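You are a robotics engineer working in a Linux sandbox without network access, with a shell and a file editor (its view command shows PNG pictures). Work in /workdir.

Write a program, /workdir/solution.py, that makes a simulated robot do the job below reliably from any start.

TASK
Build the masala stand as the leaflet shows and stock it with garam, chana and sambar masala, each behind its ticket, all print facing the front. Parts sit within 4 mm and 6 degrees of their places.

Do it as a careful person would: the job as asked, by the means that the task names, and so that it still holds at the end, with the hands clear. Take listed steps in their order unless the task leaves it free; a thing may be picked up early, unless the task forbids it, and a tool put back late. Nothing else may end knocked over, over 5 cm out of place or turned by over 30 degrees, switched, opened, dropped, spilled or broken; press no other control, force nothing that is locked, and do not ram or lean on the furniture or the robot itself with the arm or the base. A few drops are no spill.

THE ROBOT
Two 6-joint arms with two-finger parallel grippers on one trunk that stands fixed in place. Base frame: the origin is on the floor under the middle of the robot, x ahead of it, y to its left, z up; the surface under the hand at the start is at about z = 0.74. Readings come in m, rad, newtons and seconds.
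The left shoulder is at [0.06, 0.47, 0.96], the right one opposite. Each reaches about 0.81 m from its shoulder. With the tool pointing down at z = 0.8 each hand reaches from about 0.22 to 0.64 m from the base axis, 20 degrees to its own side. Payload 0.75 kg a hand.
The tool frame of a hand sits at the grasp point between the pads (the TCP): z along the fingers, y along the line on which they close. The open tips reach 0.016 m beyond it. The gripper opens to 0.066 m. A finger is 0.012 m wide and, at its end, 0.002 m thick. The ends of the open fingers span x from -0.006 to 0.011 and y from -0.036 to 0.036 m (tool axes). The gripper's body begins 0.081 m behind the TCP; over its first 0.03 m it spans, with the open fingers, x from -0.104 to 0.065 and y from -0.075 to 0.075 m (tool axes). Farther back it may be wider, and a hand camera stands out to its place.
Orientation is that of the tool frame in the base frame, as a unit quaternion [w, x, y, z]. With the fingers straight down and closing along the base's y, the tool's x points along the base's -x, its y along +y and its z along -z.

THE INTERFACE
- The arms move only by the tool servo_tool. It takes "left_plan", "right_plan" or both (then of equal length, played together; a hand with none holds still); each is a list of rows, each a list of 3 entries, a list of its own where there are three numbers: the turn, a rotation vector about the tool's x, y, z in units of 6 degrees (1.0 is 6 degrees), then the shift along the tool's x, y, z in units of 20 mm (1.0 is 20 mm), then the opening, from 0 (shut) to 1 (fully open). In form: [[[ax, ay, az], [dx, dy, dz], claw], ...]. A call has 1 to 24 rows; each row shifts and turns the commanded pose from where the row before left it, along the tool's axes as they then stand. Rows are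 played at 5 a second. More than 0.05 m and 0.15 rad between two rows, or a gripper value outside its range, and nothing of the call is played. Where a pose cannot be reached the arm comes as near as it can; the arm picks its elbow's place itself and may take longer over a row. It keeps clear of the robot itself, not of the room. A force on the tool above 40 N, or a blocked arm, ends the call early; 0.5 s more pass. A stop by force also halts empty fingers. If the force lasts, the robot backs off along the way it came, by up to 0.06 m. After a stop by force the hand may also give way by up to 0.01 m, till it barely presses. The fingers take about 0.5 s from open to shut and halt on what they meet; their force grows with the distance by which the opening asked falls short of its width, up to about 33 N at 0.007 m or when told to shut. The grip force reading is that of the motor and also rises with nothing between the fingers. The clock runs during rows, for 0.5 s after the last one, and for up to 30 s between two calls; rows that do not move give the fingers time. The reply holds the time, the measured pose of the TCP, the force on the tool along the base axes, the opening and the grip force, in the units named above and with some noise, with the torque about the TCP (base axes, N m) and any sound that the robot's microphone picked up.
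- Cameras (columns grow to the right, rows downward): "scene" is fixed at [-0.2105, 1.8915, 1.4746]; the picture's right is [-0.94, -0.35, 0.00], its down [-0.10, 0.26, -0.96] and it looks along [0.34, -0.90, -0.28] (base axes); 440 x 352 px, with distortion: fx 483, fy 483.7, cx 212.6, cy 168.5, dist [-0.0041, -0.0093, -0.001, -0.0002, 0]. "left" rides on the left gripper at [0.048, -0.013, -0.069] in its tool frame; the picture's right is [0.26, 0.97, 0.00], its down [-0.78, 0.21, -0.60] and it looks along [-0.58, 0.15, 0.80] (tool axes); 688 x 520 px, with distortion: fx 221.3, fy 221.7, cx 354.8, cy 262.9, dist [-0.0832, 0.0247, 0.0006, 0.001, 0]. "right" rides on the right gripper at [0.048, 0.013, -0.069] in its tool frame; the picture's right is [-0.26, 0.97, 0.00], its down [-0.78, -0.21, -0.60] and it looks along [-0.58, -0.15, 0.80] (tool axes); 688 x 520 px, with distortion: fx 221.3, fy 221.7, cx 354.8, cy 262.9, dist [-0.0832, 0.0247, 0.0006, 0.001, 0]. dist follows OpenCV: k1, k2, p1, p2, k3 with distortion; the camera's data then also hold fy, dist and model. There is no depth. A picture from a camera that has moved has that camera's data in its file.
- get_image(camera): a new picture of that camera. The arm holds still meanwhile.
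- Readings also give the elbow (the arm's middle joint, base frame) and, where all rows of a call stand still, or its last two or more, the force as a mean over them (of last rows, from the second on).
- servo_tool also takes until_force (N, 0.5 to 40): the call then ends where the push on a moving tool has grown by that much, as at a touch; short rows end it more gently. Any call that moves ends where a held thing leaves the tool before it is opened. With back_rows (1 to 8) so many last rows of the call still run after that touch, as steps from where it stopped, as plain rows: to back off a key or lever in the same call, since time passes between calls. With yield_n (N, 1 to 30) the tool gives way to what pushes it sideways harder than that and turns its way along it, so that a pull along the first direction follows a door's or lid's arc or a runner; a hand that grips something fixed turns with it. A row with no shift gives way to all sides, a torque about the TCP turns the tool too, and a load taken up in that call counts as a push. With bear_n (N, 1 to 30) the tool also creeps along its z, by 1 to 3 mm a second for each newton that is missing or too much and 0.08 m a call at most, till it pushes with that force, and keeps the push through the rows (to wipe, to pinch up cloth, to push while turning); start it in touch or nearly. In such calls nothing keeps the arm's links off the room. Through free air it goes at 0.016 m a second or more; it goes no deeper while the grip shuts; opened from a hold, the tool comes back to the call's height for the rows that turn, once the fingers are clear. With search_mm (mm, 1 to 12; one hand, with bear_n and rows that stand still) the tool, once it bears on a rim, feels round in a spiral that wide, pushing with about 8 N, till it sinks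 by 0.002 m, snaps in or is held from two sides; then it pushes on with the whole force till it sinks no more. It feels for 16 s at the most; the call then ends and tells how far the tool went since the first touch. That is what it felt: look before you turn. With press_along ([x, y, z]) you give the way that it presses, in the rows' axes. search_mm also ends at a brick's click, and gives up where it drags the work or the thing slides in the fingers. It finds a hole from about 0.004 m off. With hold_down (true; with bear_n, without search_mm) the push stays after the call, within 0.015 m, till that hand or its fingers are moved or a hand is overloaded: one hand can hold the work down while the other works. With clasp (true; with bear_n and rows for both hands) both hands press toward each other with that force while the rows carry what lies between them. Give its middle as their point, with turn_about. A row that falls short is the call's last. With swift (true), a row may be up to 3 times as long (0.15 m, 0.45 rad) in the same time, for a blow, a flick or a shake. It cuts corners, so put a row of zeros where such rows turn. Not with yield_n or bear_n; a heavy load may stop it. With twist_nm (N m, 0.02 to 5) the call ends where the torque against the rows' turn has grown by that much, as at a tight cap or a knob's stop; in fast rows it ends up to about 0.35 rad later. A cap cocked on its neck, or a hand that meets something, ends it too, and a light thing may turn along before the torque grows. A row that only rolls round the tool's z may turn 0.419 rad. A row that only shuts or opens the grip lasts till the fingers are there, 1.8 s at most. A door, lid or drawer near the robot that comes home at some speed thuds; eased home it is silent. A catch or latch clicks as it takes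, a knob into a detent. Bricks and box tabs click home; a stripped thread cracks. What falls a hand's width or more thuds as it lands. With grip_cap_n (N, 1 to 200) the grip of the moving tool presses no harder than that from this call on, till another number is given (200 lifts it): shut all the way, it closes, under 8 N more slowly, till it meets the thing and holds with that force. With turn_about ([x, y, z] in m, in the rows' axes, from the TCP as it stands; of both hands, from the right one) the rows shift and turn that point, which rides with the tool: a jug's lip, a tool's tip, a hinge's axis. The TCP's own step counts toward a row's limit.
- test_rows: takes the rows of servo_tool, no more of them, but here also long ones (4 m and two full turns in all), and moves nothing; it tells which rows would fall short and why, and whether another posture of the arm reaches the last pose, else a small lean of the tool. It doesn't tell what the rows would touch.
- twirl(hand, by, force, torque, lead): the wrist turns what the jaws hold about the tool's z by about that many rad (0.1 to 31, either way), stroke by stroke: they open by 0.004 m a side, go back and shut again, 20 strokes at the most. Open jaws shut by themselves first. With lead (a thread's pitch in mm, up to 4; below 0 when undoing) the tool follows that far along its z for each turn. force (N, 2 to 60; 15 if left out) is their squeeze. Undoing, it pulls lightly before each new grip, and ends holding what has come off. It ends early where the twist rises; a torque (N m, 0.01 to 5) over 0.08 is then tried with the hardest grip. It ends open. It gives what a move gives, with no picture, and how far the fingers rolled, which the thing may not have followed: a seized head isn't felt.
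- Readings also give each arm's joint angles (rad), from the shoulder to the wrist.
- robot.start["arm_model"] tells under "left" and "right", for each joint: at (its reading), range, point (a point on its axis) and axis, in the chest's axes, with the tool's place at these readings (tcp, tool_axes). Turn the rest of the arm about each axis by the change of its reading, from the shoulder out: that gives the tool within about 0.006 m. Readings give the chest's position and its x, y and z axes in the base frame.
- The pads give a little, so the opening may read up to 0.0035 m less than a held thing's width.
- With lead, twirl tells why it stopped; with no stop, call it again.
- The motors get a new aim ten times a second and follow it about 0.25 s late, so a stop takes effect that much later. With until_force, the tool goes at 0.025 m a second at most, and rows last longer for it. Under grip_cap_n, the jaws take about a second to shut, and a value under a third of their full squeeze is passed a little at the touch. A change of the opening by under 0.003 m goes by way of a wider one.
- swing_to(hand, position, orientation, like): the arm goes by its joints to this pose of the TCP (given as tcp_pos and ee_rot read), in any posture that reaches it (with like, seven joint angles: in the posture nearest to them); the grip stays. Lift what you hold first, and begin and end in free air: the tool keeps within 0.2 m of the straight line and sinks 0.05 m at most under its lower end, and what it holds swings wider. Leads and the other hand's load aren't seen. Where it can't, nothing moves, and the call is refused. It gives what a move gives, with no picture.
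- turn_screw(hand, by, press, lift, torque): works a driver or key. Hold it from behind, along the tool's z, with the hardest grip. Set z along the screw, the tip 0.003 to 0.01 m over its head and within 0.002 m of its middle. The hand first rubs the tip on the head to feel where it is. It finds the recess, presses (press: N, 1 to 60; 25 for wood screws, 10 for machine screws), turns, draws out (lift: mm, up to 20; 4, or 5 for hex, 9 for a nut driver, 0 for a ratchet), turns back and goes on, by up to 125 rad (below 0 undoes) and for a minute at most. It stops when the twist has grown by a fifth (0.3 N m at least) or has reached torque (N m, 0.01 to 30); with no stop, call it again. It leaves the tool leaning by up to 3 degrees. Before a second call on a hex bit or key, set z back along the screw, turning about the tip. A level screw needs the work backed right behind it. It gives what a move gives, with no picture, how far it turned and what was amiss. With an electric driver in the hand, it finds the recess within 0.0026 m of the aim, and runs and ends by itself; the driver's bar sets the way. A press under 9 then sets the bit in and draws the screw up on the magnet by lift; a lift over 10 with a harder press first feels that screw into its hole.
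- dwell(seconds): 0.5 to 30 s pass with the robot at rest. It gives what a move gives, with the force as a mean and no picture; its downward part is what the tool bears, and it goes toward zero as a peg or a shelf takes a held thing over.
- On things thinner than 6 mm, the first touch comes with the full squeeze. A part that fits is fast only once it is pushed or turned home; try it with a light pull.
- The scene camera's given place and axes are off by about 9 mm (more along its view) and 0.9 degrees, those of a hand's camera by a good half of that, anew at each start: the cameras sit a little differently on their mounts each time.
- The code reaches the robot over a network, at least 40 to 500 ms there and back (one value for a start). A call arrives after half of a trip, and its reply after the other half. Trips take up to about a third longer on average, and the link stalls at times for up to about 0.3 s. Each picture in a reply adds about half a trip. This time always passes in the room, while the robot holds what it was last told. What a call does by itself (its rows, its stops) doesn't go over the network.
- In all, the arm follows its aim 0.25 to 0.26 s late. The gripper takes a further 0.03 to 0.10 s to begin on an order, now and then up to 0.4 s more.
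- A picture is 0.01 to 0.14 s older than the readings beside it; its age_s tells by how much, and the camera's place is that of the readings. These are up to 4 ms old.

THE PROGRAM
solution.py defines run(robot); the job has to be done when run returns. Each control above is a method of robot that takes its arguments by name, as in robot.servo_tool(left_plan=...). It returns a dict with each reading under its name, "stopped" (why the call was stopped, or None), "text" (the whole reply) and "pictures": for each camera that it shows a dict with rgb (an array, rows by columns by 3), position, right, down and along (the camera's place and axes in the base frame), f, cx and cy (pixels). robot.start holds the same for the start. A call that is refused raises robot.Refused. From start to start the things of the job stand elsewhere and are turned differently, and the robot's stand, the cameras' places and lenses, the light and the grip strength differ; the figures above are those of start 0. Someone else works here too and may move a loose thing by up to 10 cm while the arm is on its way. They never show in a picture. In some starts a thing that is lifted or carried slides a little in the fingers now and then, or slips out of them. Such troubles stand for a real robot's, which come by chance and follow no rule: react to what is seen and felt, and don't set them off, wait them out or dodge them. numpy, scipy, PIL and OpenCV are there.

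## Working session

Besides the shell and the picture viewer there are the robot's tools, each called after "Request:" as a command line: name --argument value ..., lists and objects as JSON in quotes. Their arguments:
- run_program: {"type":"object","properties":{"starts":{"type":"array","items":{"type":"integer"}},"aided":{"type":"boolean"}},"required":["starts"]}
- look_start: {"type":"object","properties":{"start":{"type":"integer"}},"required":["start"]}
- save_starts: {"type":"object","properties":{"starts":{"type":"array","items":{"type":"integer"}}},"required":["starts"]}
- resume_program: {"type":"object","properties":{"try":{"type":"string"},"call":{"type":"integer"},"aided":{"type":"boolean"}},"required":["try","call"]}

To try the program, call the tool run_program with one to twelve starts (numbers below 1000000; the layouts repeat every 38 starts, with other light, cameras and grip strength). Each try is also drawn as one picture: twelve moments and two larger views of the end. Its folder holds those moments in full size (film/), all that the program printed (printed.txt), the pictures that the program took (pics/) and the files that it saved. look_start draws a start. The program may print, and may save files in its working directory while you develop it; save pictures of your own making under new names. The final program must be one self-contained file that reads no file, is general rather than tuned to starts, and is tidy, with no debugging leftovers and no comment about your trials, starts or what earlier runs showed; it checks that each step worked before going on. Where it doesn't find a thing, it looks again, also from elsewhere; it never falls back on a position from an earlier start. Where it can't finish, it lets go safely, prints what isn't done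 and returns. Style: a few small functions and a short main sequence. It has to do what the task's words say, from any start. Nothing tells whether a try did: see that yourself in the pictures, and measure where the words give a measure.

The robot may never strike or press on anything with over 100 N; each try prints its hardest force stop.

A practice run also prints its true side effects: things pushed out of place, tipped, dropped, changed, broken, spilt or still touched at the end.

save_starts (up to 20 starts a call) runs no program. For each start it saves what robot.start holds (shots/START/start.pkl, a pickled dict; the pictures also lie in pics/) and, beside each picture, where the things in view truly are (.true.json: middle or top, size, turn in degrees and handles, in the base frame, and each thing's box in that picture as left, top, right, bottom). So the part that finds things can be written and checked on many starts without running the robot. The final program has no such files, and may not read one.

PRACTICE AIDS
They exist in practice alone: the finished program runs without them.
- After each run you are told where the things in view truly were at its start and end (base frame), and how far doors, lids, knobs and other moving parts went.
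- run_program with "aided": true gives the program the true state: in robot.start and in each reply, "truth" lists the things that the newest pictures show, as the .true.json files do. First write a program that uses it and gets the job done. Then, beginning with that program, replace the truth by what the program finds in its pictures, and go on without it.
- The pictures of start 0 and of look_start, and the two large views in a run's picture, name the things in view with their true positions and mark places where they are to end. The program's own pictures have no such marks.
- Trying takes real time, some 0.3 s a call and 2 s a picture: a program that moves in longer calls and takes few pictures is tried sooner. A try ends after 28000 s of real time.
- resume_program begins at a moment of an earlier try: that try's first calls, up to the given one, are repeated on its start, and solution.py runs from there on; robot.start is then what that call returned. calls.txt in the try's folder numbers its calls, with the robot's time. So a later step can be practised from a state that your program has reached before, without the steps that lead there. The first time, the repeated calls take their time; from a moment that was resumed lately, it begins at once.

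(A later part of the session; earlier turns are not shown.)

```bash
cd /workdir; cat src/d_view.py src/e_fit.py src/f_find.py
```

```text
# ---------------------------------------------------------------- pictures

# One finger, in mm from the middle of its pad: straight edges of its outline, and points around it.
FINGER_EDGES = np.array([[(-4.2, 0.8, 9.2), (-24.9, 6.5, -49.0)], [(8.8, 4.0, 10.5), (18.0, 24.3, -35.8)],
                         [(0.4, 0.1, 14.9), (5.6, 0.2, 15.2)], [(-19.2, 7.9, -66.7), (-19.2, 7.9, -76.9)]]) * MM
FINGER_PARTS = np.array([
    [(-2, -1, 17), (7, -1, 17), (10, 5, 12), (-26, 5, -49), (-21, 7, -79), (20, 26, -34), (31, 6, -52), (18, 7, -79)],
    [(31, 6, -52), (31, 21, -51), (25, 32, -44), (17, 33, -34), (21, 6, -29), (18, 31, -79), (18, 7, -79), (-21, 7, -79)]]) * MM


# Ranges of hue, saturation and brightness, all against the colour of the wall.
COLOURS = {"maroon": [(-15, 12), (0.2, 0.57), (0.2, 0.9)], "wood": [(22, 39), (0.25, 0.72), (0.2, 1.1)],
           "cream": [(45, 230), (0.02, 0.3), (0.9, 2)], "garam": [(-10, 15), (0.55, 1), (0.3, 2)],
           "chana": [(35, 60), (0.5, 1), (0.4, 2)], "sambar": [(105, 155), (0.3, 1), (0.15, 2)],
           "other": [(170, 300), (0.35, 1), (0.3, 2)], "table": [(-60, 300), (0, 0.22), (0.12, 0.68)]}


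def both_fingers(points, width):
    points = points + (0, width / 2, 0)
    return np.stack([points, points * (1, -1, 1)])


@functools.cache
def finger_shape(width_mm):
    return Shape(*both_fingers(FINGER_PARTS, width_mm * MM).reshape(4, -1, 3))


class View:
    """A picture from a hand's camera, and where it was taken."""

    def __init__(self, arm, picture, width):
        self.arm, self.rgb, self.width = arm, picture["rgb"], width
        self.lens = [picture[key] for key in ("f", "fy", "cx", "cy", "dist")]
        given = shift(*picture["position"])
        given[:3, :3] = np.c_[picture["right"], picture["down"], picture["along"]]
        self.q = arm.backward(from_vector(to_vector(given)) @ inv(arm.given_mount))
        self.drift, self.slack = np.eye(4), np.zeros(6)
        self.free = np.zeros(self.rgb.shape[:2], np.uint8)
        self.free[4:-80, 4:-4] = 1
        for finger in apply(inv(arm.mount), both_fingers(FINGER_PARTS, width)).reshape(4, -1, 3):
            outline = cv2.convexHull(self.pixels(finger).clip(-4000, 4000).astype(np.int32))
            cv2.fillConvexPoly(self.free, outline, 0)
        self.place()

    def place(self):
        self.camera = self.drift @ self.arm.camera_pose(self.q) @ from_vector(self.slack)

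    def pixels(self, points):
        """Where points, given in the camera's axes, show in the picture."""
        fx, fy, cx, cy, (k1, k2, p1, p2, k3) = self.lens
        depth = np.maximum(points[..., 2], 0.002)
        x, y = points[..., 0] / depth, points[..., 1] / depth
        r = np.minimum(x * x + y * y, 6)
        bulge = 1 + r * (k1 + r * (k2 + r * k3))
        return np.stack([fx * (x * bulge + 2 * p1 * x * y + p2 * (r + 2 * x * x)) + cx,
                         fy * (y * bulge + 2 * p2 * x * y + p1 * (r + 2 * y * y)) + cy], -1)

    def project(self, points):
        return self.pixels(apply(inv(self.camera), points))

    def shows(self, pixels):
        return sample(self.free, pixels, cv2.INTER_NEAREST) > 0

    def visible(self, points, things):
        """Which of the points are neither behind a finger nor behind one of the things."""
        pixels, eye = self.project(points), self.camera[:3, 3]
        seen = ((pixels > 4) & (pixels < np.subtract(self.free.shape[::-1], (5, 80)))).all(1)
        fingers = Thing("fingers", finger_shape(round(self.width / MM)), self.camera @ inv(self.arm.mount))
        for thing in [fingers] + [thing for thing in things if thing.name != self.arm.name]:
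            back = inv(thing.pose)
            seen[seen] = ~thing.shape.hides(apply(back, eye), apply(back, points[seen]))
        return seen

    def find_edges(self, pixels, normals, radius):
        """How far along each normal the likeliest edge lies, and whether there is one."""
        steps = np.arange(-radius - 1, radius + 1.1, 0.5)
        line = pixels[:, None] + steps[:, None] * normals[:, None]
        aside = (normals[:, ::-1] * (1, -1))[:, None]
        profile = (sample(self.smooth, line + aside) + sample(self.smooth, line - aside)) / 2
        slope = np.linalg.norm(profile[:, 2:] - profile[:, :-2], axis=2)
        before, here, after = slope[:, :-2], slope[:, 1:-1], slope[:, 2:]
        peaks = (here >= before) & (here > after) & (here > 3)
        merit = peaks * np.sqrt(np.minimum(here, 25)) * np.exp(-(steps[2:-2] / radius) ** 2)
        best = np.arange(len(merit)), merit.argmax(1)
        fine = 0.25 * (before - after)[best] / np.minimum((before - 2 * here + after)[best], -1e-6)
        return steps[2:-2][best[1]] + fine.clip(-0.25, 0.25), peaks.any(1)

    def edge_rates(self, points, ways):
        """For edge points: how a small motion moves each across its edge, its pixel, and the edge's normal there."""
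        pixels = self.project(points)
        rates = np.stack([self.project(points + 1e-5 * e) - pixels for e in np.eye(3)], -1) / 1e-5
        along = (rates @ ways[..., None])[..., 0]
        normals = along[:, ::-1] * (-1, 1) / (np.linalg.norm(along, axis=1, keepdims=True) + 1e-9)
        pull = (normals[:, None] @ rates)[:, 0]
        return np.c_[pull, np.cross(points, pull)], pixels, normals

    def match(self, points, ways, radius):
        rows, pixels, normals = self.edge_rates(points, ways)
        return (rows, *self.find_edges(pixels, normals, radius))

    @property
    @functools.lru_cache(10)
    def smooth(self):
        return cv2.GaussianBlur(16 * np.sqrt(self.rgb + np.float32(8)), (0, 0), 0.6)

    def colour_masks(self):
        hsv = cv2.cvtColor(cv2.GaussianBlur(self.rgb, (0, 0), 0.7) / self.arm.white, cv2.COLOR_RGB2HSV)
        hsv[..., 0] = (hsv[..., 0] + 60) % 360 - 60
        return {colour: np.packbits(cv2.inRange(hsv, *np.float32(ranges).T), axis=1) for colour, ranges in COLOURS.items()}

    def coloured(self, colour):
        return np.float32(np.unpackbits(self.colour_masks[colour], axis=1, count=self.rgb.shape[1]))

    @property
    @functools.lru_cache(10)
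    def edge_distance(self):
        """For each of eight directions, how far each pixel is from an edge that runs that way, in quarter pixels."""
        dx, dy = (cv2.Sobel(self.smooth, cv2.CV_32F, *order) for order in ((1, 0), (0, 1)))
        edges = cv2.Canny(dx.astype(np.int16), dy.astype(np.int16), 14, 28, L2gradient=True) > 0
        way = np.arctan2(-2 * (dx * dy).sum(2), (dy * dy - dx * dx).sum(2)) / (2 * np.pi) * 8
        maps = [cv2.distanceTransform(np.uint8(~edges | (np.abs((way - k + 4) % 8 - 4) > 0.9)), cv2.DIST_L2, 3) for k in range(8)]
        return np.uint8(np.minimum(maps, 15) * 4 + 0.5)

    def edge_points(self, thing, scene, spacing=5):
        """The visible edge points of a thing, thinned out to about this spacing in pixels."""
        points, ways = apply(thing.pose, thing.shape.edges[0]), thing.shape.edges[1] @ thing.pose[:3, :3].T
        rays = points - self.camera[:3, 3]
        seen_length = np.linalg.norm(np.cross(rays, ways), axis=1) / (rays ** 2).sum(1) * EDGE_STEP * self.lens[0]
        keep = np.flatnonzero(np.diff(np.cumsum(seen_length) // spacing, prepend=-1))
        keep = keep[self.visible(points[keep], {thing, *scene})]
        return points[keep], ways[keep]


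def sample(image, pixels, how=cv2.INTER_LINEAR):
    grid = pixels.astype(np.float32).reshape(-1, pixels.shape[-2], 2)
    if pixels.ndim == 2 and len(pixels) > 30000:
        return np.concatenate([sample(image, part, how) for part in np.array_split(pixels, 2)])
    return cv2.remap(image, grid, None, how).reshape(pixels.shape[:-1] + image.shape[2:])


def fit_mount(arm, views):
    """Finds where the camera truly sits on the hand, from the fingers' outline against the wall."""
    parts = [np.linspace(0, 1, n)[:, None] for n in (30, 30, 4, 8)]
    line = np.concatenate([a + s * (b - a) for (a, b), s in zip(FINGER_EDGES, parts)])
    ways = both_fingers(np.concatenate([(b - a) + 0 * s for (a, b), s in zip(FINGER_EDGES, parts)]), 0).reshape(-1, 3)
    inner_side = np.outer((1, -1), np.repeat((1, 0, 0, 1), [len(s) for s in parts])).ravel()
    outlines = [both_fingers(line, view.width).reshape(-1, 3) for view in views]
    grid = np.array(list(itertools.product(np.arange(-21, 22, 1.5) * MM, repeat=3)))
    cost = 0
    for view, outline in zip(views, outlines):
        grey = cv2.GaussianBlur(view.rgb.max(2), (0, 0), 1)
        dark = grey < 0.45 * np.percentile(grey, 85)
        distance = np.maximum(ndimage.distance_transform_edt(dark), ndimage.distance_transform_edt(~dark))
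        nearness = np.float32(12 - distance.clip(0, 12))
        cost += sum(sample(nearness, view.pixels(apply(inv(arm.given_mount), point - grid))) for point in outline[::3])
    mount = shift(*grid[cost.argmax()]) @ arm.given_mount
    prior = np.diag(np.r_[[0.01] * 3, [0.006] * 3] ** -2)
    for radius in (8, 6, 4, 3, 2, 2, 2):
        matrix, target = prior.copy(), prior @ to_vector(inv(mount) @ arm.given_mount)
        for view, outline in zip(views, outlines):
            view.camera = mount
            rows, offsets, found = view.match(outline, ways, radius)
            rows, open_to_view = -rows @ twist_map(mount), inner_side * mount[1, 3] < view.width / 2 + 0.007
            weights = found * open_to_view / (1 + (3 * offsets / radius) ** 2)
            matrix += rows.T * weights @ rows
            target += rows.T * weights @ offsets
        mount = mount @ from_vector(np.linalg.solve(matrix, target))
    return mount, np.mean((found & (np.abs(offsets) < 1))[open_to_view])


# ---------------------------------------------------------------- fitting shapes to pictures

def spread(along, height, tip, yaw):
    """How far something may be off, in mm and degrees, along and about its own axes."""
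    return np.array([along * MM, along * MM, height * MM, tip * DEG, tip * DEG, yaw * DEG]) + 1e-7


FIXED, STEADY, ON_TABLE = spread(0, 0, 0, 0), spread(0.4, 0.4, 0.07, 0.07), spread(10, 0, 0, 10)
IN_RACK, LOOSE = spread(0.5, 0.1, 0.7, 0.5), spread(3, 3, 3, 3)


def camera_rates(view):
    """How the view's camera moves with each of its arm's errors."""
    arm = view.arm
    back = inv(arm.camera_pose(view.q))
    steps = np.eye(len(arm.errors)) * 1e-6
    return np.array([to_vector(arm.camera_pose(view.q, arm.errors + step) @ back) for step in steps]).T / 1e-6


def adjust(views, spreads, scene=(), radii=(4, 3, 2, 1.5), slack=STEADY, arms=()):
    """Moves things, cameras and the errors of the named arms until the edges agree with the pictures.

    spreads names the things to fit. Returns for each, at each of its visible edge points, whether an edge is there."""
    things, scene = list(spreads), {*spreads, *scene}
    widths = [*spreads.values()] + [slack] * len(views) + [ERROR_SPREAD] * len(arms)
    scale = np.concatenate(widths)
    column = dict(zip([*things, *views, *arms], np.split(np.arange(len(scale)), np.cumsum([len(w) for w in widths]))))
    state = np.concatenate([np.zeros(6 * len(things))] + [view.slack for view in views] + [arm.errors for arm in arms])
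    present = {view.arm: view for view in views if view.q is view.arm.q}

    def motion(item):
        """How a thing or a view's camera moves with the unknowns."""
        rates, item = np.zeros((6, len(scale))), present.get(item, item)
        if item in column:
            rates[:, column[item]] = twist_map(item.camera if item in views else item.pose @ item.pivot)
        if item in views and item.arm in arms:
            rates[:, column[item.arm]] = camera_rates(item)
        return rates + motion(item.carrier) if isinstance(item, Thing) else rates

    for radius in radii:
        terms, hits = [], {thing: [] for thing in things}
        for view in views:
            own = motion(view)
            for thing in things:
                points, ways = view.edge_points(thing, scene)
                if len(points):
                    rows, offsets, found = view.match(points, ways, radius)
                    hits[thing] += list(found & (np.abs(offsets) < 0.8))
                    terms.append((motion(thing) - own, rows[found], offsets[found]))
        step = np.zeros(len(scale))
        for softness in (radius, radius / 2, radius / 4):
            matrix, target = np.diag(scale ** -2), -state * scale ** -2
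            for rates, rows, offsets in terms:
                weighted = rows.T / (1 + ((offsets - rows @ (rates @ step)) / softness) ** 2)
                matrix += rates.T @ (weighted @ rows) @ rates
                target += rates.T @ (weighted @ offsets)
            step = scale * np.linalg.solve(matrix * np.outer(scale, scale), scale * target)
        state = state + step
        for thing in things:
            thing.local = thing.local @ thing.pivot @ from_vector(step[column[thing]]) @ inv(thing.pivot)
        for arm in arms:
            arm.errors = state[column[arm]]
        for view in views:
            view.slack = state[column[view]]
            view.place()
        for arm, view in present.items():
            arm.drift = view.camera @ inv(arm.camera_pose(view.q))
    return hits


def share(hits):
    return sum(hits) / (len(hits) + 5)


def scan(thing, views, scene, reach, step, turns, tolerance):
    """Slides and turns a thing, with what rides on it, over the table or in the grip; returns its best pose at each turn, best first."""
    start, results = thing.pose, []
    plane = start @ thing.pivot @ turn(0, np.pi / 2 * isinstance(thing.carrier, Arm))
    line = np.arange(-reach, reach + step / 2, step)
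    moves = np.array([(x, y, 0) for x in line for y in line]) @ plane[:3, :3].T
    group = thing.group(scene)
    for angle in turns:
        thing.put(plane @ turn(2, angle) @ inv(plane) @ start, thing.carrier)
        total, count = np.zeros(len(moves)), 10
        for view, member in itertools.product(views, group):
            points, ways = view.edge_points(member, {*scene, *group}, spacing=10)
            if len(points):
                along = view.project(points + 1e-4 * ways) - view.project(points)
                way = np.round(np.arctan2(along[:, 1], along[:, 0]) / np.pi * 8).astype(int) % 8
                u, v = np.moveaxis(view.project(points + moves[:, None]).round().astype(int), -1, 0)
                u, v = u.clip(0, view.free.shape[1] - 1), v.clip(0, view.free.shape[0] - 1)
                near = 1 - np.minimum(view.edge_distance[way, v, u] / np.float32(4 * tolerance), 1)
                total += np.where(view.free[v, u], near, 0.25).sum(1)
                count += len(points)
        results.append((total.max() / count, shift(*moves[total.argmax()]) @ thing.pose))
    thing.put(start, thing.carrier)
    return [pose for _, pose in sorted(results, key=lambda result: -result[0])]


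def best_fit(thing, views, scene, trials):
    """Fits a thing from each trial (pose, spread, head start) with the cameras held, and keeps the best; returns its share."""
    fits = []
    for pose, freedom, bonus in trials:
        thing.put(pose, thing.carrier)
        hits = adjust(views, dict.fromkeys(thing.group(scene), FIXED) | {thing: freedom}, scene, (4, 3, 2, 1.5), FIXED)
        fit = share(sum(hits.values(), []))
        fits.append((fit + bonus, fit, thing.local))
    _, fit, thing.local = max(fits, key=lambda option: option[0])
    return fit


def lock_on(base, view, turns):
    """Finds the base near its pose in a view whose camera may be far off; returns how well, and where it shows."""
    best = 0, base.pose
    for pose in scan(base, [view], [], 0.048, 0.004, turns, 7)[:6]:
        trial = Thing(base.name, base.shape, pose)
        hits = adjust([view], {trial: spread(20, 15, 3, 6)}, [], (8, 7, 6, 5, 4, 3, 2, 2), FIXED)[trial]
        if share(hits) > best[0] and len(hits) > 150:
            best = share(hits), trial.pose
    return best


# ---------------------------------------------------------------- finding things

CELL = 0.003
GRID_X, GRID_Y = np.arange(0.12, 1.0, CELL), np.arange(-0.95, 0.95, CELL)
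# For each kind: its shape, its colour, and the height at which a cut through it shows that colour from all sides.
KINDS = {"base": (BASE, "maroon", 0.05), "sign": (SIGN, "maroon", 0.07), "rail": (RAIL, "cream", 0.02),
         "divider rack": (DIVIDER_RACK, "wood", 0.022), "ticket rack": (TICKET_RACK, "wood", 0.02),
         "post rack": (POST_RACK, "wood", 0.04), **{colour: (BOX, colour, 0.11) for colour in (*LANES, "other")}}
RACKED = {"divider rack": ("divider", DIVIDER, [planar(x * MM, 0, 90 * DEG, 0.006) for x in (-54, -18, 18, 54)]),
          "ticket rack": ("ticket", TICKET, [shift(0, y * MM, 0.006) for y in (-40, 0, 40)]),
          "post rack": ("post", POST, [shift(0, y * MM, 0.006) for y in (-25, 25)])}
# Points that are printed on a thing's front, plain points to compare them with, and the change of colour that tells print.
PRINTS = {BOX: (block(range(-30, 31, 6), [-19], (100, 103, 106)), block((-36, -32, 32, 36), [-19], (76, 82, 88)), (4, 0, 6)),
          TICKET: (block(range(-12, 13, 3), [-2], (20, 24, 28)), block((-26, -23, 23, 26), [-2], (20, 25, 30)), (0, 0, 12)),
          SIGN: (block(range(-120, 121, 20), [-12], (15, 55)), block(range(-120, 121, 20), [0], [70]), (0, 4, -4))}


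def on_chart(points):
    """Where points lie on a map of the table, as column and row."""
    return (points[..., 1::-1] - (GRID_Y[0], GRID_X[0])) / CELL


def votes(views, colour, height, scene=()):
    """A map of the level at this height: the share of the views in which each cell has the colour."""
    cells = np.stack(np.meshgrid(GRID_X, GRID_Y, [TABLE + height], indexing="ij"), -1)[:, :, 0]
    yes, seen = np.zeros((2, *cells.shape[:2]), np.float32)
    for view in views:
        rays = cells - view.camera[:3, 3]
        steep = (-rays[..., 2] / np.linalg.norm(rays, axis=2) - 0.35).clip(0)
        pixels = view.project(cells)
        weight = steep * view.shows(pixels)
        yes += weight * sample(view.coloured(colour), pixels)
        seen += weight
    for thing in scene:
        if thing.pose[2, 3] + thing.shape.high[2] > TABLE + height - 0.03:
            outline = on_chart(apply(thing.pose, thing.shape.corners))
            cv2.fillConvexPoly(yes, cv2.convexHull(outline.round().astype(np.int32)), 0)
    return yes / (seen + 0.03)


def candidates(views, kind, scene, count):
    """Poses at which a patch of the kind's colour and size lies, likeliest first."""
    shape, colour, height = KINDS[kind]
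    chart = cv2.morphologyEx(votes(views, colour, height, scene), cv2.MORPH_CLOSE, np.ones((7, 7) if kind in RACKED else (5, 5)))
    half = shape.high[:2]
    line = np.arange(-(size := int((np.hypot(*half) + 0.012) / CELL)), size + 1) * CELL
    score = way = np.zeros_like(chart)
    for angle in np.arange(0, 180, 3 if half[0] > 0.1 else 6) * DEG:
        local = np.stack(np.meshgrid(line, line, indexing="ij"), -1) @ turn(2, angle)[:2, :2]
        outside = (np.abs(local) - half).max(2)
        inner, ring = outside < 0, (outside > 0.003) & (outside < 0.012)
        match = cv2.filter2D(chart, -1, np.float32(inner / inner.sum() - 0.6 * ring / ring.sum()))
        score, way = np.maximum(score, match), np.where(match > score, angle, way)
    for _ in range(count):
        i, j = np.unravel_index(score.argmax(), score.shape)
        if score[i, j] < 0.2:
            return
        yield planar(GRID_X[i], GRID_Y[j], way[i, j])
        score[np.hypot(GRID_X[:, None] - GRID_X[i], GRID_Y - GRID_Y[j]) < 0.035] = 0


def pin_down(thing, views, scene, reach, turns):
    """Settles a thing, with what rides on it, from a rough pose; returns how well it fits the pictures."""
    views = sorted(views, key=lambda view: -len(view.edge_points(thing, [])[0]))[:5]
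    thing.put(scan(thing, views, scene, reach, 0.0015, np.array(turns) * DEG, 4)[0], thing.carrier)
    hits = adjust(views, dict.fromkeys(thing.group(scene), FIXED) | {thing: ON_TABLE}, scene, (3, 2, 2, 1.5))
    return np.mean([share(hit) for member, hit in hits.items() if member is thing or len(hit) > 25])


def tint(thing, views, scene, colour):
    """How much of the rim of a thing's top shows this colour."""
    points = apply(thing.pose, block((-0.8, -0.4, 0, 0.4, 0.8), (-0.7, 0.7), (1,)) / MM * thing.shape.high)
    hits = [sample(view.coloured(colour), view.project(points))[view.visible(points, scene)] for view in views]
    return np.concatenate(hits + [[0]]).mean()


def confirm(thing, views, scene, wide):
    """Settles a thing near its rough pose; returns how well it fits, or 0 unless the pictures and the other things bear it out."""
    reach, sway = (0.033, 33) if wide else (0.012, 6)
    turns = [a + b for a in ((0, 180) if thing.shape is DIVIDER_RACK else (0,)) for b in range(-sway, sway + 1, 3)]
    fit = pin_down(thing, views, scene, reach, turns)
    overlap = -Obstacles([other for other in scene if not other.rides(thing)]).gap([(thing.shape, thing.pose)])
    return fit * (fit > 0.6 and overlap < 0.002 and tint(thing, views, scene, KINDS[thing.name][1]) > 0.15)


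def discover(views, kind, scene, wanted, wide):
    """Adds to the scene up to so many things of a kind that the views show."""
    for pose in candidates(views, kind, scene, wanted + 2):
        group = [Thing(kind, KINDS[kind][0], pose)]
        if kind in RACKED:
            name, shape, seats = RACKED[kind]
            group += [Thing(name, shape, seat, group[0]) for seat in seats]
        if confirm(group[0], views, scene + group, wide):
            scene += group
            wanted -= 1
            if not wanted:
                return


def relocate(thing, views, scene):
    """Finds a thing that has been moved over the table, taking it to be turned as little as can be."""
    old = thing.pose
    found = [pose for pose in candidates(views, thing.name, [other for other in scene if not other.rides(thing)], 4)
             if np.linalg.norm(pose[:2, 3] - old[:2, 3]) < 0.25]
    for wide in (False, True):
        fits = [(0, old)]
        for pose in [old] + found:
            thing.local = pose @ turn(2, np.pi * (pose[:3, 0] @ old[:3, 0] < 0))
            fits.append((confirm(thing, views, scene, wide), thing.local))
        fit, thing.local = max(fits, key=lambda option: option[0])
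        if fit:
            return True
    return False


def faces(thing, views, scene):
    """For each sight of a broad face: how plainly it shows (below zero for the back), and its colours where print would be and beside."""
    marked, plain, _ = PRINTS[thing.shape]
    for view, side in itertools.product(views, (1, -1)):
        pose = thing.pose @ turn(2, (1 - side) * np.pi / 2)
        ray = view.camera[:3, 3] - apply(pose, marked.mean(0))
        if -ray @ pose[:3, 1] > 0.15 * np.linalg.norm(ray):
            groups = [points[view.visible(points, scene)] for points in (apply(pose, marked), apply(pose, plain))]
            if min(map(len, groups)) > 3:
                colours = [sample(view.rgb, view.project(points)).mean(0) / view.arm.white for points in groups]
                yield -side * ray @ pose[:3, 1] / (ray @ ray), *[colour / colour.max() for colour in colours]


def facing(thing, views, scene):
    """Above zero as far as the views show print on the thing's front, below as far as on its back."""
    change = PRINTS[thing.shape][2]
    return sum(weight * np.clip((marked - plain) @ change - 1, -1, 1) for weight, marked, plain in faces(thing, views, scene))


def greenness(thing, views, scene):
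    red, green, _ = sum(abs(weight) * plain for weight, _, plain in faces(thing, views, scene))
    return green / red


def find_table(views, scene):
    corners = np.concatenate([apply(thing.pose, thing.shape.corners) for thing in scene])
    table = Thing("table", TABLE_TOP, planar(corners[:, 0].min() + 0.32, (corners[:, 1].min() + corners[:, 1].max()) / 2, 0))
    table.local = scan(table, views, scene, 0.12, 0.004, np.arange(-2, 3) * DEG, 5)[0]
    adjust(views, {table: ON_TABLE}, scene, (6, 4, 3, 2))
    return table
```

```bash
cd /workdir; cat src/g_hand.py src/h_room.py
```

```text
# ---------------------------------------------------------------- moving a hand

FULL_WIDTH, FULL_SQUEEZE = 0.066, 200
FRICTION = np.array([1.5, 8.5, 6, 1.5, 2, 2.5]) * 0.001
SAG = np.array([0, 1.15, 0.6, 0, 3, 0]) * 0.001
LOAD_FRICTION = np.array([0, 1.15, 0, 0, 0, 0]) * 0.001
FOREARM_SHAPE = Shape(brick(80, 80, 330, z=-300))
FINGER = np.array([(-2, 0, 16), (8, 0, 16), (-2, 2.5, 16), (8, 2.5, 16), (-27, 6, -50), (29, 6, -50), (-27, 22, -50), (29, 22, -50),
                   (-20, 32, -42), (23, 32, -42), (-20, 7, -81), (20, 7, -81), (-20, 32, -81), (20, 32, -81)]) * MM


@functools.cache
def hand_shape(width_mm):
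    body = [block((-30, 27), (-75, 75), (-115, -81)), block((-35, 35), (-38, 38), (-200, -115)),
            prism((-25, 25), (-27, -115), (-27, -150), (-100, -150), (-120, -126), (-106, -95)),
            prism((-26, 26), (27, -81), (27, -105), (66, -105), (68, -78), (56, -62), (40, -72))]
    return Shape(*both_fingers(FINGER, width_mm * MM), *body)


def bounds(shape, pose):
    middle, half = apply(pose, shape.middle), np.abs(pose[:3, :3]) @ (shape.high - shape.low) / 2
    return middle - half, middle + half


def gap_from(points, shape, reach):
    points = points[((points > shape.low - reach) & (points < shape.high + reach)).all(1)]
    return shape.gaps(points).min(initial=reach)


class Obstacles:
    """Things as they stand now, ready for distance checks."""

    def __init__(self, things):
        self.solids = [(thing, inv(thing.pose)) for thing in things]
        self.low, self.high = np.swapaxes([bounds(thing.shape, thing.pose) for thing in things], 0, 1)

    def near(self, solids, reach):
        """The things within reach of the given shapes at their poses, each with its distance; below zero where they overlap."""
        for shape, pose in solids:
            low, high = bounds(shape, pose)
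            for k in np.flatnonzero(((low - reach < self.high) & (high + reach > self.low)).all(1)):
                thing, back = self.solids[k]
                gap = min(gap_from(apply(back @ pose, shape.edges[0][::2]), thing.shape, reach),
                          gap_from(apply(inv(back @ pose), thing.shape.edges[0][::2]), shape, reach))
                if gap < reach:
                    yield thing, gap

    def gap(self, solids, reach=0.03):
        return min((gap for _, gap in self.near(solids, reach)), default=reach)

    def clear(self, solids, reach):
        return not any(self.near(solids, reach))


def apart(start, end):
    """Roughly how far the hand travels between two sets of joint readings."""
    return np.abs(end - start) @ (0.6, 0.6, 0.45, 0.25, 0.3, 0.25)


def steps_to(start, end, length):
    """Joint readings on the even way from start to end, about so far apart at the tool."""
    count = int(apart(start, end) / length / 1.5) + 1
    return list(start + np.outer(np.arange(1, count + 1) / count, end - start))


def straightened(stops, clear):
    """Joint readings along a way, without the stops that can be skipped and with a pause at the others."""
    last = next(k for k in range(len(stops) - 1, 0, -1) if k == 1 or clear(stops[0], stops[k]))
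    return steps_to(stops[0], stops[last], 0.04) + ([stops[last]] + straightened(stops[last:], clear) if stops[last + 1:] else [])


class Hand(Arm):
    """An arm that can be moved, with what it holds."""

    def __init__(self, robot, name, side):
        super().__init__(name, side)
        self.robot, self.opening, self.held = robot, FULL_WIDTH, None
        self.way, self.drift = np.zeros(6), np.eye(4)
        self.read(robot.start)
        self.order = self.forward(self.q)

    @property
    def pose(self):
        return self.drift @ self.true_pose(self.q)

    def read(self, reply):
        pose = shift(*reply[self.name + "_tcp_pos"])
        pose[:3, :3] = Rotation.from_quat(np.roll(reply[self.name + "_ee_rot"], -1)).as_matrix()
        self.q, self.width = self.backward(pose), reply[self.name + "_grip_width"]
        self.force, self.reply = np.array(reply[self.name + "_wrist_force"]), reply

    def look(self):
        view = View(self, self.robot.get_image(camera=self.name)["pictures"][self.name], self.width)
        self.q, view.drift = view.q, self.drift
        view.place()
        self.view = view
        return view

    def within_limits(self, q):
        return (q > JOINT_LOW).all() and (q < JOINT_HIGH).all()

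    def solids(self, q, width, load=None):
        """The shapes of the hand, its forearm and its load, with their poses at these joint readings."""
        _, wrist, tool = self.drift @ shift(*self.errors[6:9]) @ self.links(q + self.joint_errors(q, self.errors))
        return [(hand_shape(2 * round(min(width, FULL_WIDTH) / MM / 2)), tool), (FOREARM_SHAPE, wrist)] + ([(load[0], tool @ load[1])] if load else [])

    def solids_at(self, tools, width):
        return [solid for tool in tools for solid in self.solids(self.solve(inv(self.drift) @ tool), width)]

    def body(self):
        return [Thing(self.name, shape, pose) for shape, pose in self.solids(self.q, self.width)]

    def send(self, orders, **options):
        """Plays joint orders as rows; returns why it stopped early, or None."""
        poses = [self.order]
        for q in orders:
            poses += between(poses[-1], self.forward(q), 0.045, 0.14)
        steps = [to_vector(inv(a) @ b) for a, b in zip(poses, poses[1:])]
        rows = [[(s[3:] / (6 * DEG)).tolist(), (s[:3] / 0.02).tolist(), self.opening / FULL_WIDTH] for s in steps]
        for first in range(0, len(rows), 24):
            reply = self.robot.servo_tool(**{self.name + "_plan": rows[first:first + 24]}, **options)
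            self.read(reply)
            self.order = self.forward(self.q) if reply["stopped"] else poses[min(first + 24, len(rows))]
            self.check_hold()
            if reply["stopped"]:
                return reply["stopped"]

    def check_hold(self):
        thing = self.held
        if thing and self.width < span(thing.shape, thing.grasp) - 0.0028:
            self.held = None
            thing.put(thing.pose, None)
            raise Trouble(f"the {thing.name} slipped out of the fingers", thing)

    def order_for(self, q):
        """The order that brings each joint to q against its weight and, the way it now moves, its friction."""
        return q + self.way * FRICTION + (self.way * LOAD_FRICTION - SAG) * weight_torques(q)

    def follow(self, path, free=True, **options):
        """Moves through joint readings. In free air, where it ends up tells where its order really stands."""
        orders, last = [], self.q
        for q in path:
            self.way = np.where(np.abs(q - last) > np.minimum(FRICTION / 2, 0.0025), np.sign(q - last), self.way)
            orders.append(self.order_for(q))
            last = q
        stopped = self.send(orders + [orders[-1]] * (1 + (len(path) > 2)), **options)
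        if free and not stopped:
            self.order = self.order @ from_vector(0.65 * to_vector(inv(self.order) @ self.forward(self.order_for(self.q))))
        return stopped

    def glide(self, goal, step=0.015, **options):
        """Moves the tool along a straight line."""
        return self.follow(self.solve(inv(self.drift) @ np.array(between(self.pose, goal, step))), **options)

    def grip(self, opening, squeeze=FULL_SQUEEZE):
        self.opening = min(opening, FULL_WIDTH)
        self.send([self.backward(self.order)] * 3, grip_cap_n=squeeze)

    def raised(self, q, size):
        """Joint readings at random about so far above these, and toward the shoulder."""
        pose = self.true_pose(q)
        inward = (self.shoulder - pose[:3, 3]) * (1, 1, 0)
        q = self.solve(shift(*size * (np.random.rand() * 2 * inward + np.random.randn(3) * 0.35 + (0, 0, 0.8))) @ pose)
        return (q + size * np.random.randn(6) * (0, 0, 0, 1, 1.5, 0)).clip(JOINT_LOW + 0.03, JOINT_HIGH - 0.03)

    def route(self, goal, obstacles):
        """A way through the joints from here to the goal that keeps clear of the obstacles. Ways are grown from both ends till two meet."""
        load = self.held and (self.held.shape, self.held.local)
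        ends, care = np.array([self.q, goal]), 1
        gaps = np.array([obstacles.gap(self.solids(q, self.width, load)) for q in ends])

        def clear(start, end):
            margin = lambda q: min(0.01 + 0.015 * care, *(gaps - 0.002 + 0.09 * care * apart(q, ends)))
            return all(obstacles.clear(self.solids(q, self.width, load), margin(q)) for q in np.random.permutation(steps_to(start, end, 0.015)))

        ways = [[self.q]], [[goal]]
        for attempt in range(1500):
            care, side = np.clip(1.3 - attempt / 700, 0, 1), attempt % 2
            way = ways[side][int(len(ways[side]) * np.random.rand() ** 2)]
            part, size = np.random.rand(2) ** 2 * min(attempt / 20, 1) * (0.5, 0.25)
            stop = self.raised(way[-1] + part * (ends[1 - side] - way[-1]), size) if attempt else self.q
            if not attempt or clear(way[-1], stop):
                ways[side].append(way + [stop])
                other = min(ways[1 - side], key=lambda other: apart(other[-1], stop) * np.random.uniform(1, 2))
                if clear(stop, other[-1]):
                    return straightened((way + [stop] + other[::-1])[::1 - 2 * side], clear)
        raise Trouble(f"the {self.name} hand finds no clear way")

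    def go(self, goal, obstacles):
        stopped = self.follow(self.route(goal, obstacles))
        self.drift = np.eye(4)
        if stopped:
            raise Trouble(f"the {self.name} hand was stopped: {stopped}")


# ---------------------------------------------------------------- the room and looking at it

WALL_VIEW = 0.55, 0.3, 1.2, 0, 65
REST = 0.30, 0.58, 1.15, 0, 0
SURVEY = [(0.30, 0.10, 1.06, 0, 0), (0.40, 0.16, 1.06, 75, 0), (0.47, 0.18, 1.06, -15, 10), (0.56, 0.36, 1.08, 0, 12),
          (0.54, 0.62, 1.08, -50, 5), (0.42, 0.44, 1.08, 0, -5), (0.30, 0.40, 1.08, 0, -5)]
STOCK = {"sign": 1, **dict.fromkeys(RACKED, 1), "rail": 1, "other": 2, **dict.fromkeys(LANES, 3)}


class Room:
    """Both hands, everything that has been found, and the steps of the job."""

    def __init__(self, robot):
        self.hands = [Hand(robot, "left", 1), Hand(robot, "right", -1)]
        self.things, self.steps, self.passes = [], leaflet_steps(), {}
        self.base = self.table = None
        self.fixtures = [Thing("table", Shape(brick(900, 1900, 40, x=600, z=-40)), shift(z=TABLE)),
                         Thing("deck", DECK, shift(z=TABLE)), Thing("mast", Shape(brick(300, 130, 900, x=-70)), shift(z=TABLE))]

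    def named(self, *names):
        return [thing for thing in self.things if thing.name in names]

    def resting(self):
        """The things that no hand holds, and whose shape is known well enough to go by."""
        return [thing for thing in self.things if thing.carrier not in self.hands and thing.shape is not LEAFLET]

    def loose(self):
        """The parts that stand on the table by themselves, and so can be stood aside."""
        return [thing for thing in self.named(*MOVABLE) if not thing.carrier]

    def other(self, hand):
        return self.hands[hand is self.hands[0]]

    def scene(self):
        """All that may hide something from a camera."""
        return self.things + self.fixtures[1:] + [part for hand in self.hands for part in hand.body()]

    def obstacles(self, hand, without=(), alone=False):
        """All that a hand must keep clear of; alone, without the other arm."""
        things = [thing for thing in self.things if thing.carrier is not hand and thing not in without]
        return Obstacles(self.fixtures + things + ([] if alone else self.other(hand).body()))

    def travel(self, hand, q):
        """Takes a hand to these joint readings, after moving the other one out of its way."""
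        other = self.other(hand)
        load = hand.held and (hand.held.shape, hand.held.local)
        sweep = [solid for step in steps_to(hand.q, q, 0.05) for solid in hand.solids(step, hand.width, load)]
        if not other.held and not Obstacles(other.body()).clear(sweep, 0.06):
            self.rest(other)
        hand.go(q, self.obstacles(hand))

    def stance(self, hand, x, y, z, heading, tilt):
        return hand.solve(aim(x, y * hand.side, z, heading * hand.side, tilt))

    def rest(self, hand):
        hand.go(self.stance(hand, *REST), self.obstacles(hand))


def outlook(bearing, slope, distance, roll):
    """A pose from which a camera sees the origin in the clear part of its picture.

    It looks along the bearing, so far from straight down and rolled about its line of sight."""
    return aim(0, 0, 0, bearing, slope, roll) @ shift(z=-distance) @ turn(1, 12 * DEG)


OUTLOOKS = np.array([outlook(*option) for option in itertools.product(
    range(0, 360, 15), (25, 40, 55, 70), (0.16, 0.21, 0.27, 0.34, 0.42), (-50, 0, 50))])


def clearness(view, thing, scene):
    """How well a view fixes the thing within the plane of its broad face, in pixels for each mm."""
    points, ways = view.edge_points(thing, scene)
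    if len(points) < 10:
        return 0
    rows = view.edge_rates(points, ways)[0] @ twist_map(thing.pose @ shift(z=0.02))[:, [0, 2, 4]] / (1, 1, thing.shape.high[0] + 0.03)
    return np.sqrt(np.linalg.eigvalsh(rows.T @ rows)[0].clip(0)) * MM


def vantage(hand, thing, scene, around, merit):
    """Joint readings, clear of what is around, from which the hand's camera sees a broad face of the thing best."""
    places = shift(*apply(thing.pose, thing.shape.high * (0, 0, 0.5))) @ OUTLOOKS
    tools = places @ shift(*-hand.mount[:3, 3])
    rays = OUTLOOKS[:, :3, 3]
    promise = np.abs(rays @ thing.pose[:3, 1]) / (rays ** 2).sum(1) - 0.3 * hand.strain(tools, 0.6) + np.random.rand(len(rays))
    stances = [hand.q, *hand.solve(tools[np.argsort(-promise)[:np.isfinite(promise).sum()]])]
    view, options = copy.copy(hand.view), [(0, hand.q)]
    view.drift, view.slack = np.eye(4), np.zeros(6)
    for view.q in itertools.islice((q for q in stances if around.clear(hand.solids(q, hand.width), 0.04)), 40):
        view.place()
        options.append((merit(view, thing, scene) - 0.1 * np.abs(view.q - hand.q).max(), view.q))
    return max(options, key=lambda option: option[0])


def calibrate_cameras(room):
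    """Sees the fingers against the wall, to learn where each camera sits and what white is to it."""
    for hand in room.hands[::-1]:
        for lift in (0, 0.06, -0.04):
            room.travel(hand, room.stance(hand, *np.add(WALL_VIEW, (0, 0, lift, 0, 200 * abs(lift)))))
            views = []
            for opening in (FULL_WIDTH, 0.02):
                hand.grip(opening)
                views.append(hand.look())
            hand.mount, fit = fit_mount(hand, views)
            if fit > 0.6:
                break
        else:
            raise Trouble(f"the {hand.name} camera does not show the fingers")
        hand.white = np.float32(np.median(views[0].rgb[20:150].reshape(-1, 3), 0))
        hand.grip(0.002)


def views_of(room, hand, point, stray=0):
    """Pictures of a place from above, with the arm in differing postures."""
    views, around = [], room.obstacles(hand, alone=True)
    heading = np.arctan2(*(point - hand.shoulder)[1::-1]) / DEG + np.random.uniform(-stray, stray)
    for bearing, steep, roll in ((0, 10, 0), (30, 20, 60), (-30, 20, -60), (0, 45, -30), (-15, 30, 80)):
        options = itertools.product(range(steep, 66, 5), np.arange(0.26, 0.62, 0.03))
        for slope, distance in sorted(options, key=lambda option: option[1] + option[0] * 0.004):
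            tool = shift(*point) @ outlook(heading + bearing * hand.side, slope, distance, roll * hand.side) @ shift(*-hand.mount[:3, 3])
            q = hand.solve(tool)
            if tool[2, 3] > 1.0 and hand.within_limits(q) and around.clear(hand.solids(q, hand.width), 0.04):
                room.travel(hand, q)
                views.append(hand.look())
                break
    return views


def rough_base(views):
    """The middle of the broad maroon patch, and the way its sides run."""
    patch = cv2.GaussianBlur(votes(views, "maroon", 0.05), (0, 0), 2) > 0.6
    patch = cv2.morphologyEx(np.uint8(patch), cv2.MORPH_OPEN, cv2.getStructuringElement(cv2.MORPH_ELLIPSE, (25, 25)))
    if not patch.any():
        raise Trouble("the base is not to be seen")
    outline = max(cv2.findContours(patch, cv2.RETR_LIST, cv2.CHAIN_APPROX_SIMPLE)[0], key=cv2.contourArea)
    (column, row), _, angle = cv2.minAreaRect(outline)
    return planar(GRID_X[0] + row * CELL, GRID_Y[0] + column * CELL, -angle * DEG)


def calibrate_arms(room, views):
    """Finds the base, and from the way it shows in many pictures, the errors of both arms."""
    pose = rough_base(views)
    base = Thing("base", BASE, pose)
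    close = [view for hand in room.hands for view in views_of(room, hand, pose[:3, 3] + (0, 0, 0.04))]
    turns = np.array([-9, -6, -3, 0, 3, 6, 9]) * DEG
    for view, quarter in itertools.product(close, range(4)):
        fit, shown = lock_on(base, view, turns + quarter * np.pi / 2)
        if fit > 0.72:
            break
    base.local = planar(*shown[:2, 3], yaw_of(shown))
    locked = []
    for view in close:
        fit, shown = lock_on(base, view, turns)
        if fit > 0.72:
            view.slack = to_vector(inv(view.camera) @ base.pose @ inv(shown) @ view.camera)
            view.place()
            locked.append(view)
    if any(sum(view.arm is hand for view in locked) < 2 for hand in room.hands):
        raise Trouble("the base could not be measured")
    adjust(locked, {base: ON_TABLE}, radii=(3, 3, 2, 2, 1.5), arms=room.hands)
    for view in views + close:
        view.place()
    room.base, room.things = base, [base]
    return close


def overview(room, offset):
    views = []
    for hand in room.hands:
        for stance in SURVEY:
            room.travel(hand, room.stance(hand, *np.add(stance, offset)))
            views.append(hand.look())
    return views


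def take_stock(room, views):
    """Lists the things that the views show; returns the kinds of which some are missing."""
    for wide, (kind, count) in itertools.product((False, True), STOCK.items()):
        if len(room.named(kind)) < count:
            discover(views, kind, room.things, count - len(room.named(kind)), wide)
    return [kind for kind, count in STOCK.items() if len(room.named(kind)) < count]


def read_print(room, thing, views):
    """Finds which face of a thing is its front, looking from nearer if need be."""
    for _ in range(3):
        if abs(facing(thing, views, room.things)) > 1.2:
            break
        plainness = lambda view, *_: sum(abs(weight) for weight, *_ in faces(thing, [view], room.things))
        options = [(*vantage(hand, thing, room.things, room.obstacles(hand, alone=True), plainness), hand) for hand in room.hands]
        _, q, hand = max(options, key=lambda option: option[0])
        room.travel(hand, q)
        observe(room, [hand])
        views.append(hand.view)
    if facing(thing, views, room.things) < 0:
        thing.local = thing.local @ turn(2, np.pi)


def survey(room):
    """Looks over the whole table and lists what stands on it."""
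    room.things = []
    for hand in room.hands:
        hand.errors = np.zeros(len(ERROR_SPREAD))
    calibrate_cameras(room)
    above = overview(room, 0)
    views = above + calibrate_arms(room, above)
    for attempt in range(4):
        if attempt == 2:
            views += overview(room, (-0.04, 0.07, 0.02, 20, 6))
        missing = take_stock(room, views)
        adjust(views, {thing: FIXED if thing.carrier else ON_TABLE for thing in room.things}, radii=(3, 3, 2, 2, 1.5), arms=room.hands)
        if not missing:
            break
    else:
        raise Trouble("not found on the table: " + ", ".join(missing))
    room.table = find_table(above, room.things)
    room.things.append(Thing("leaflet", LEAFLET, room.table.pose @ shift(0.13, 0.395, 0)))
    for thing in room.named("sign", "ticket", *LANES):
        read_print(room, thing, views)
    for ticket, name in zip(sorted(room.named("ticket"), key=lambda thing: greenness(thing, views, room.things)), LANES):
        ticket.name = name + " ticket"
    note("surveyed", views_all=views)
```

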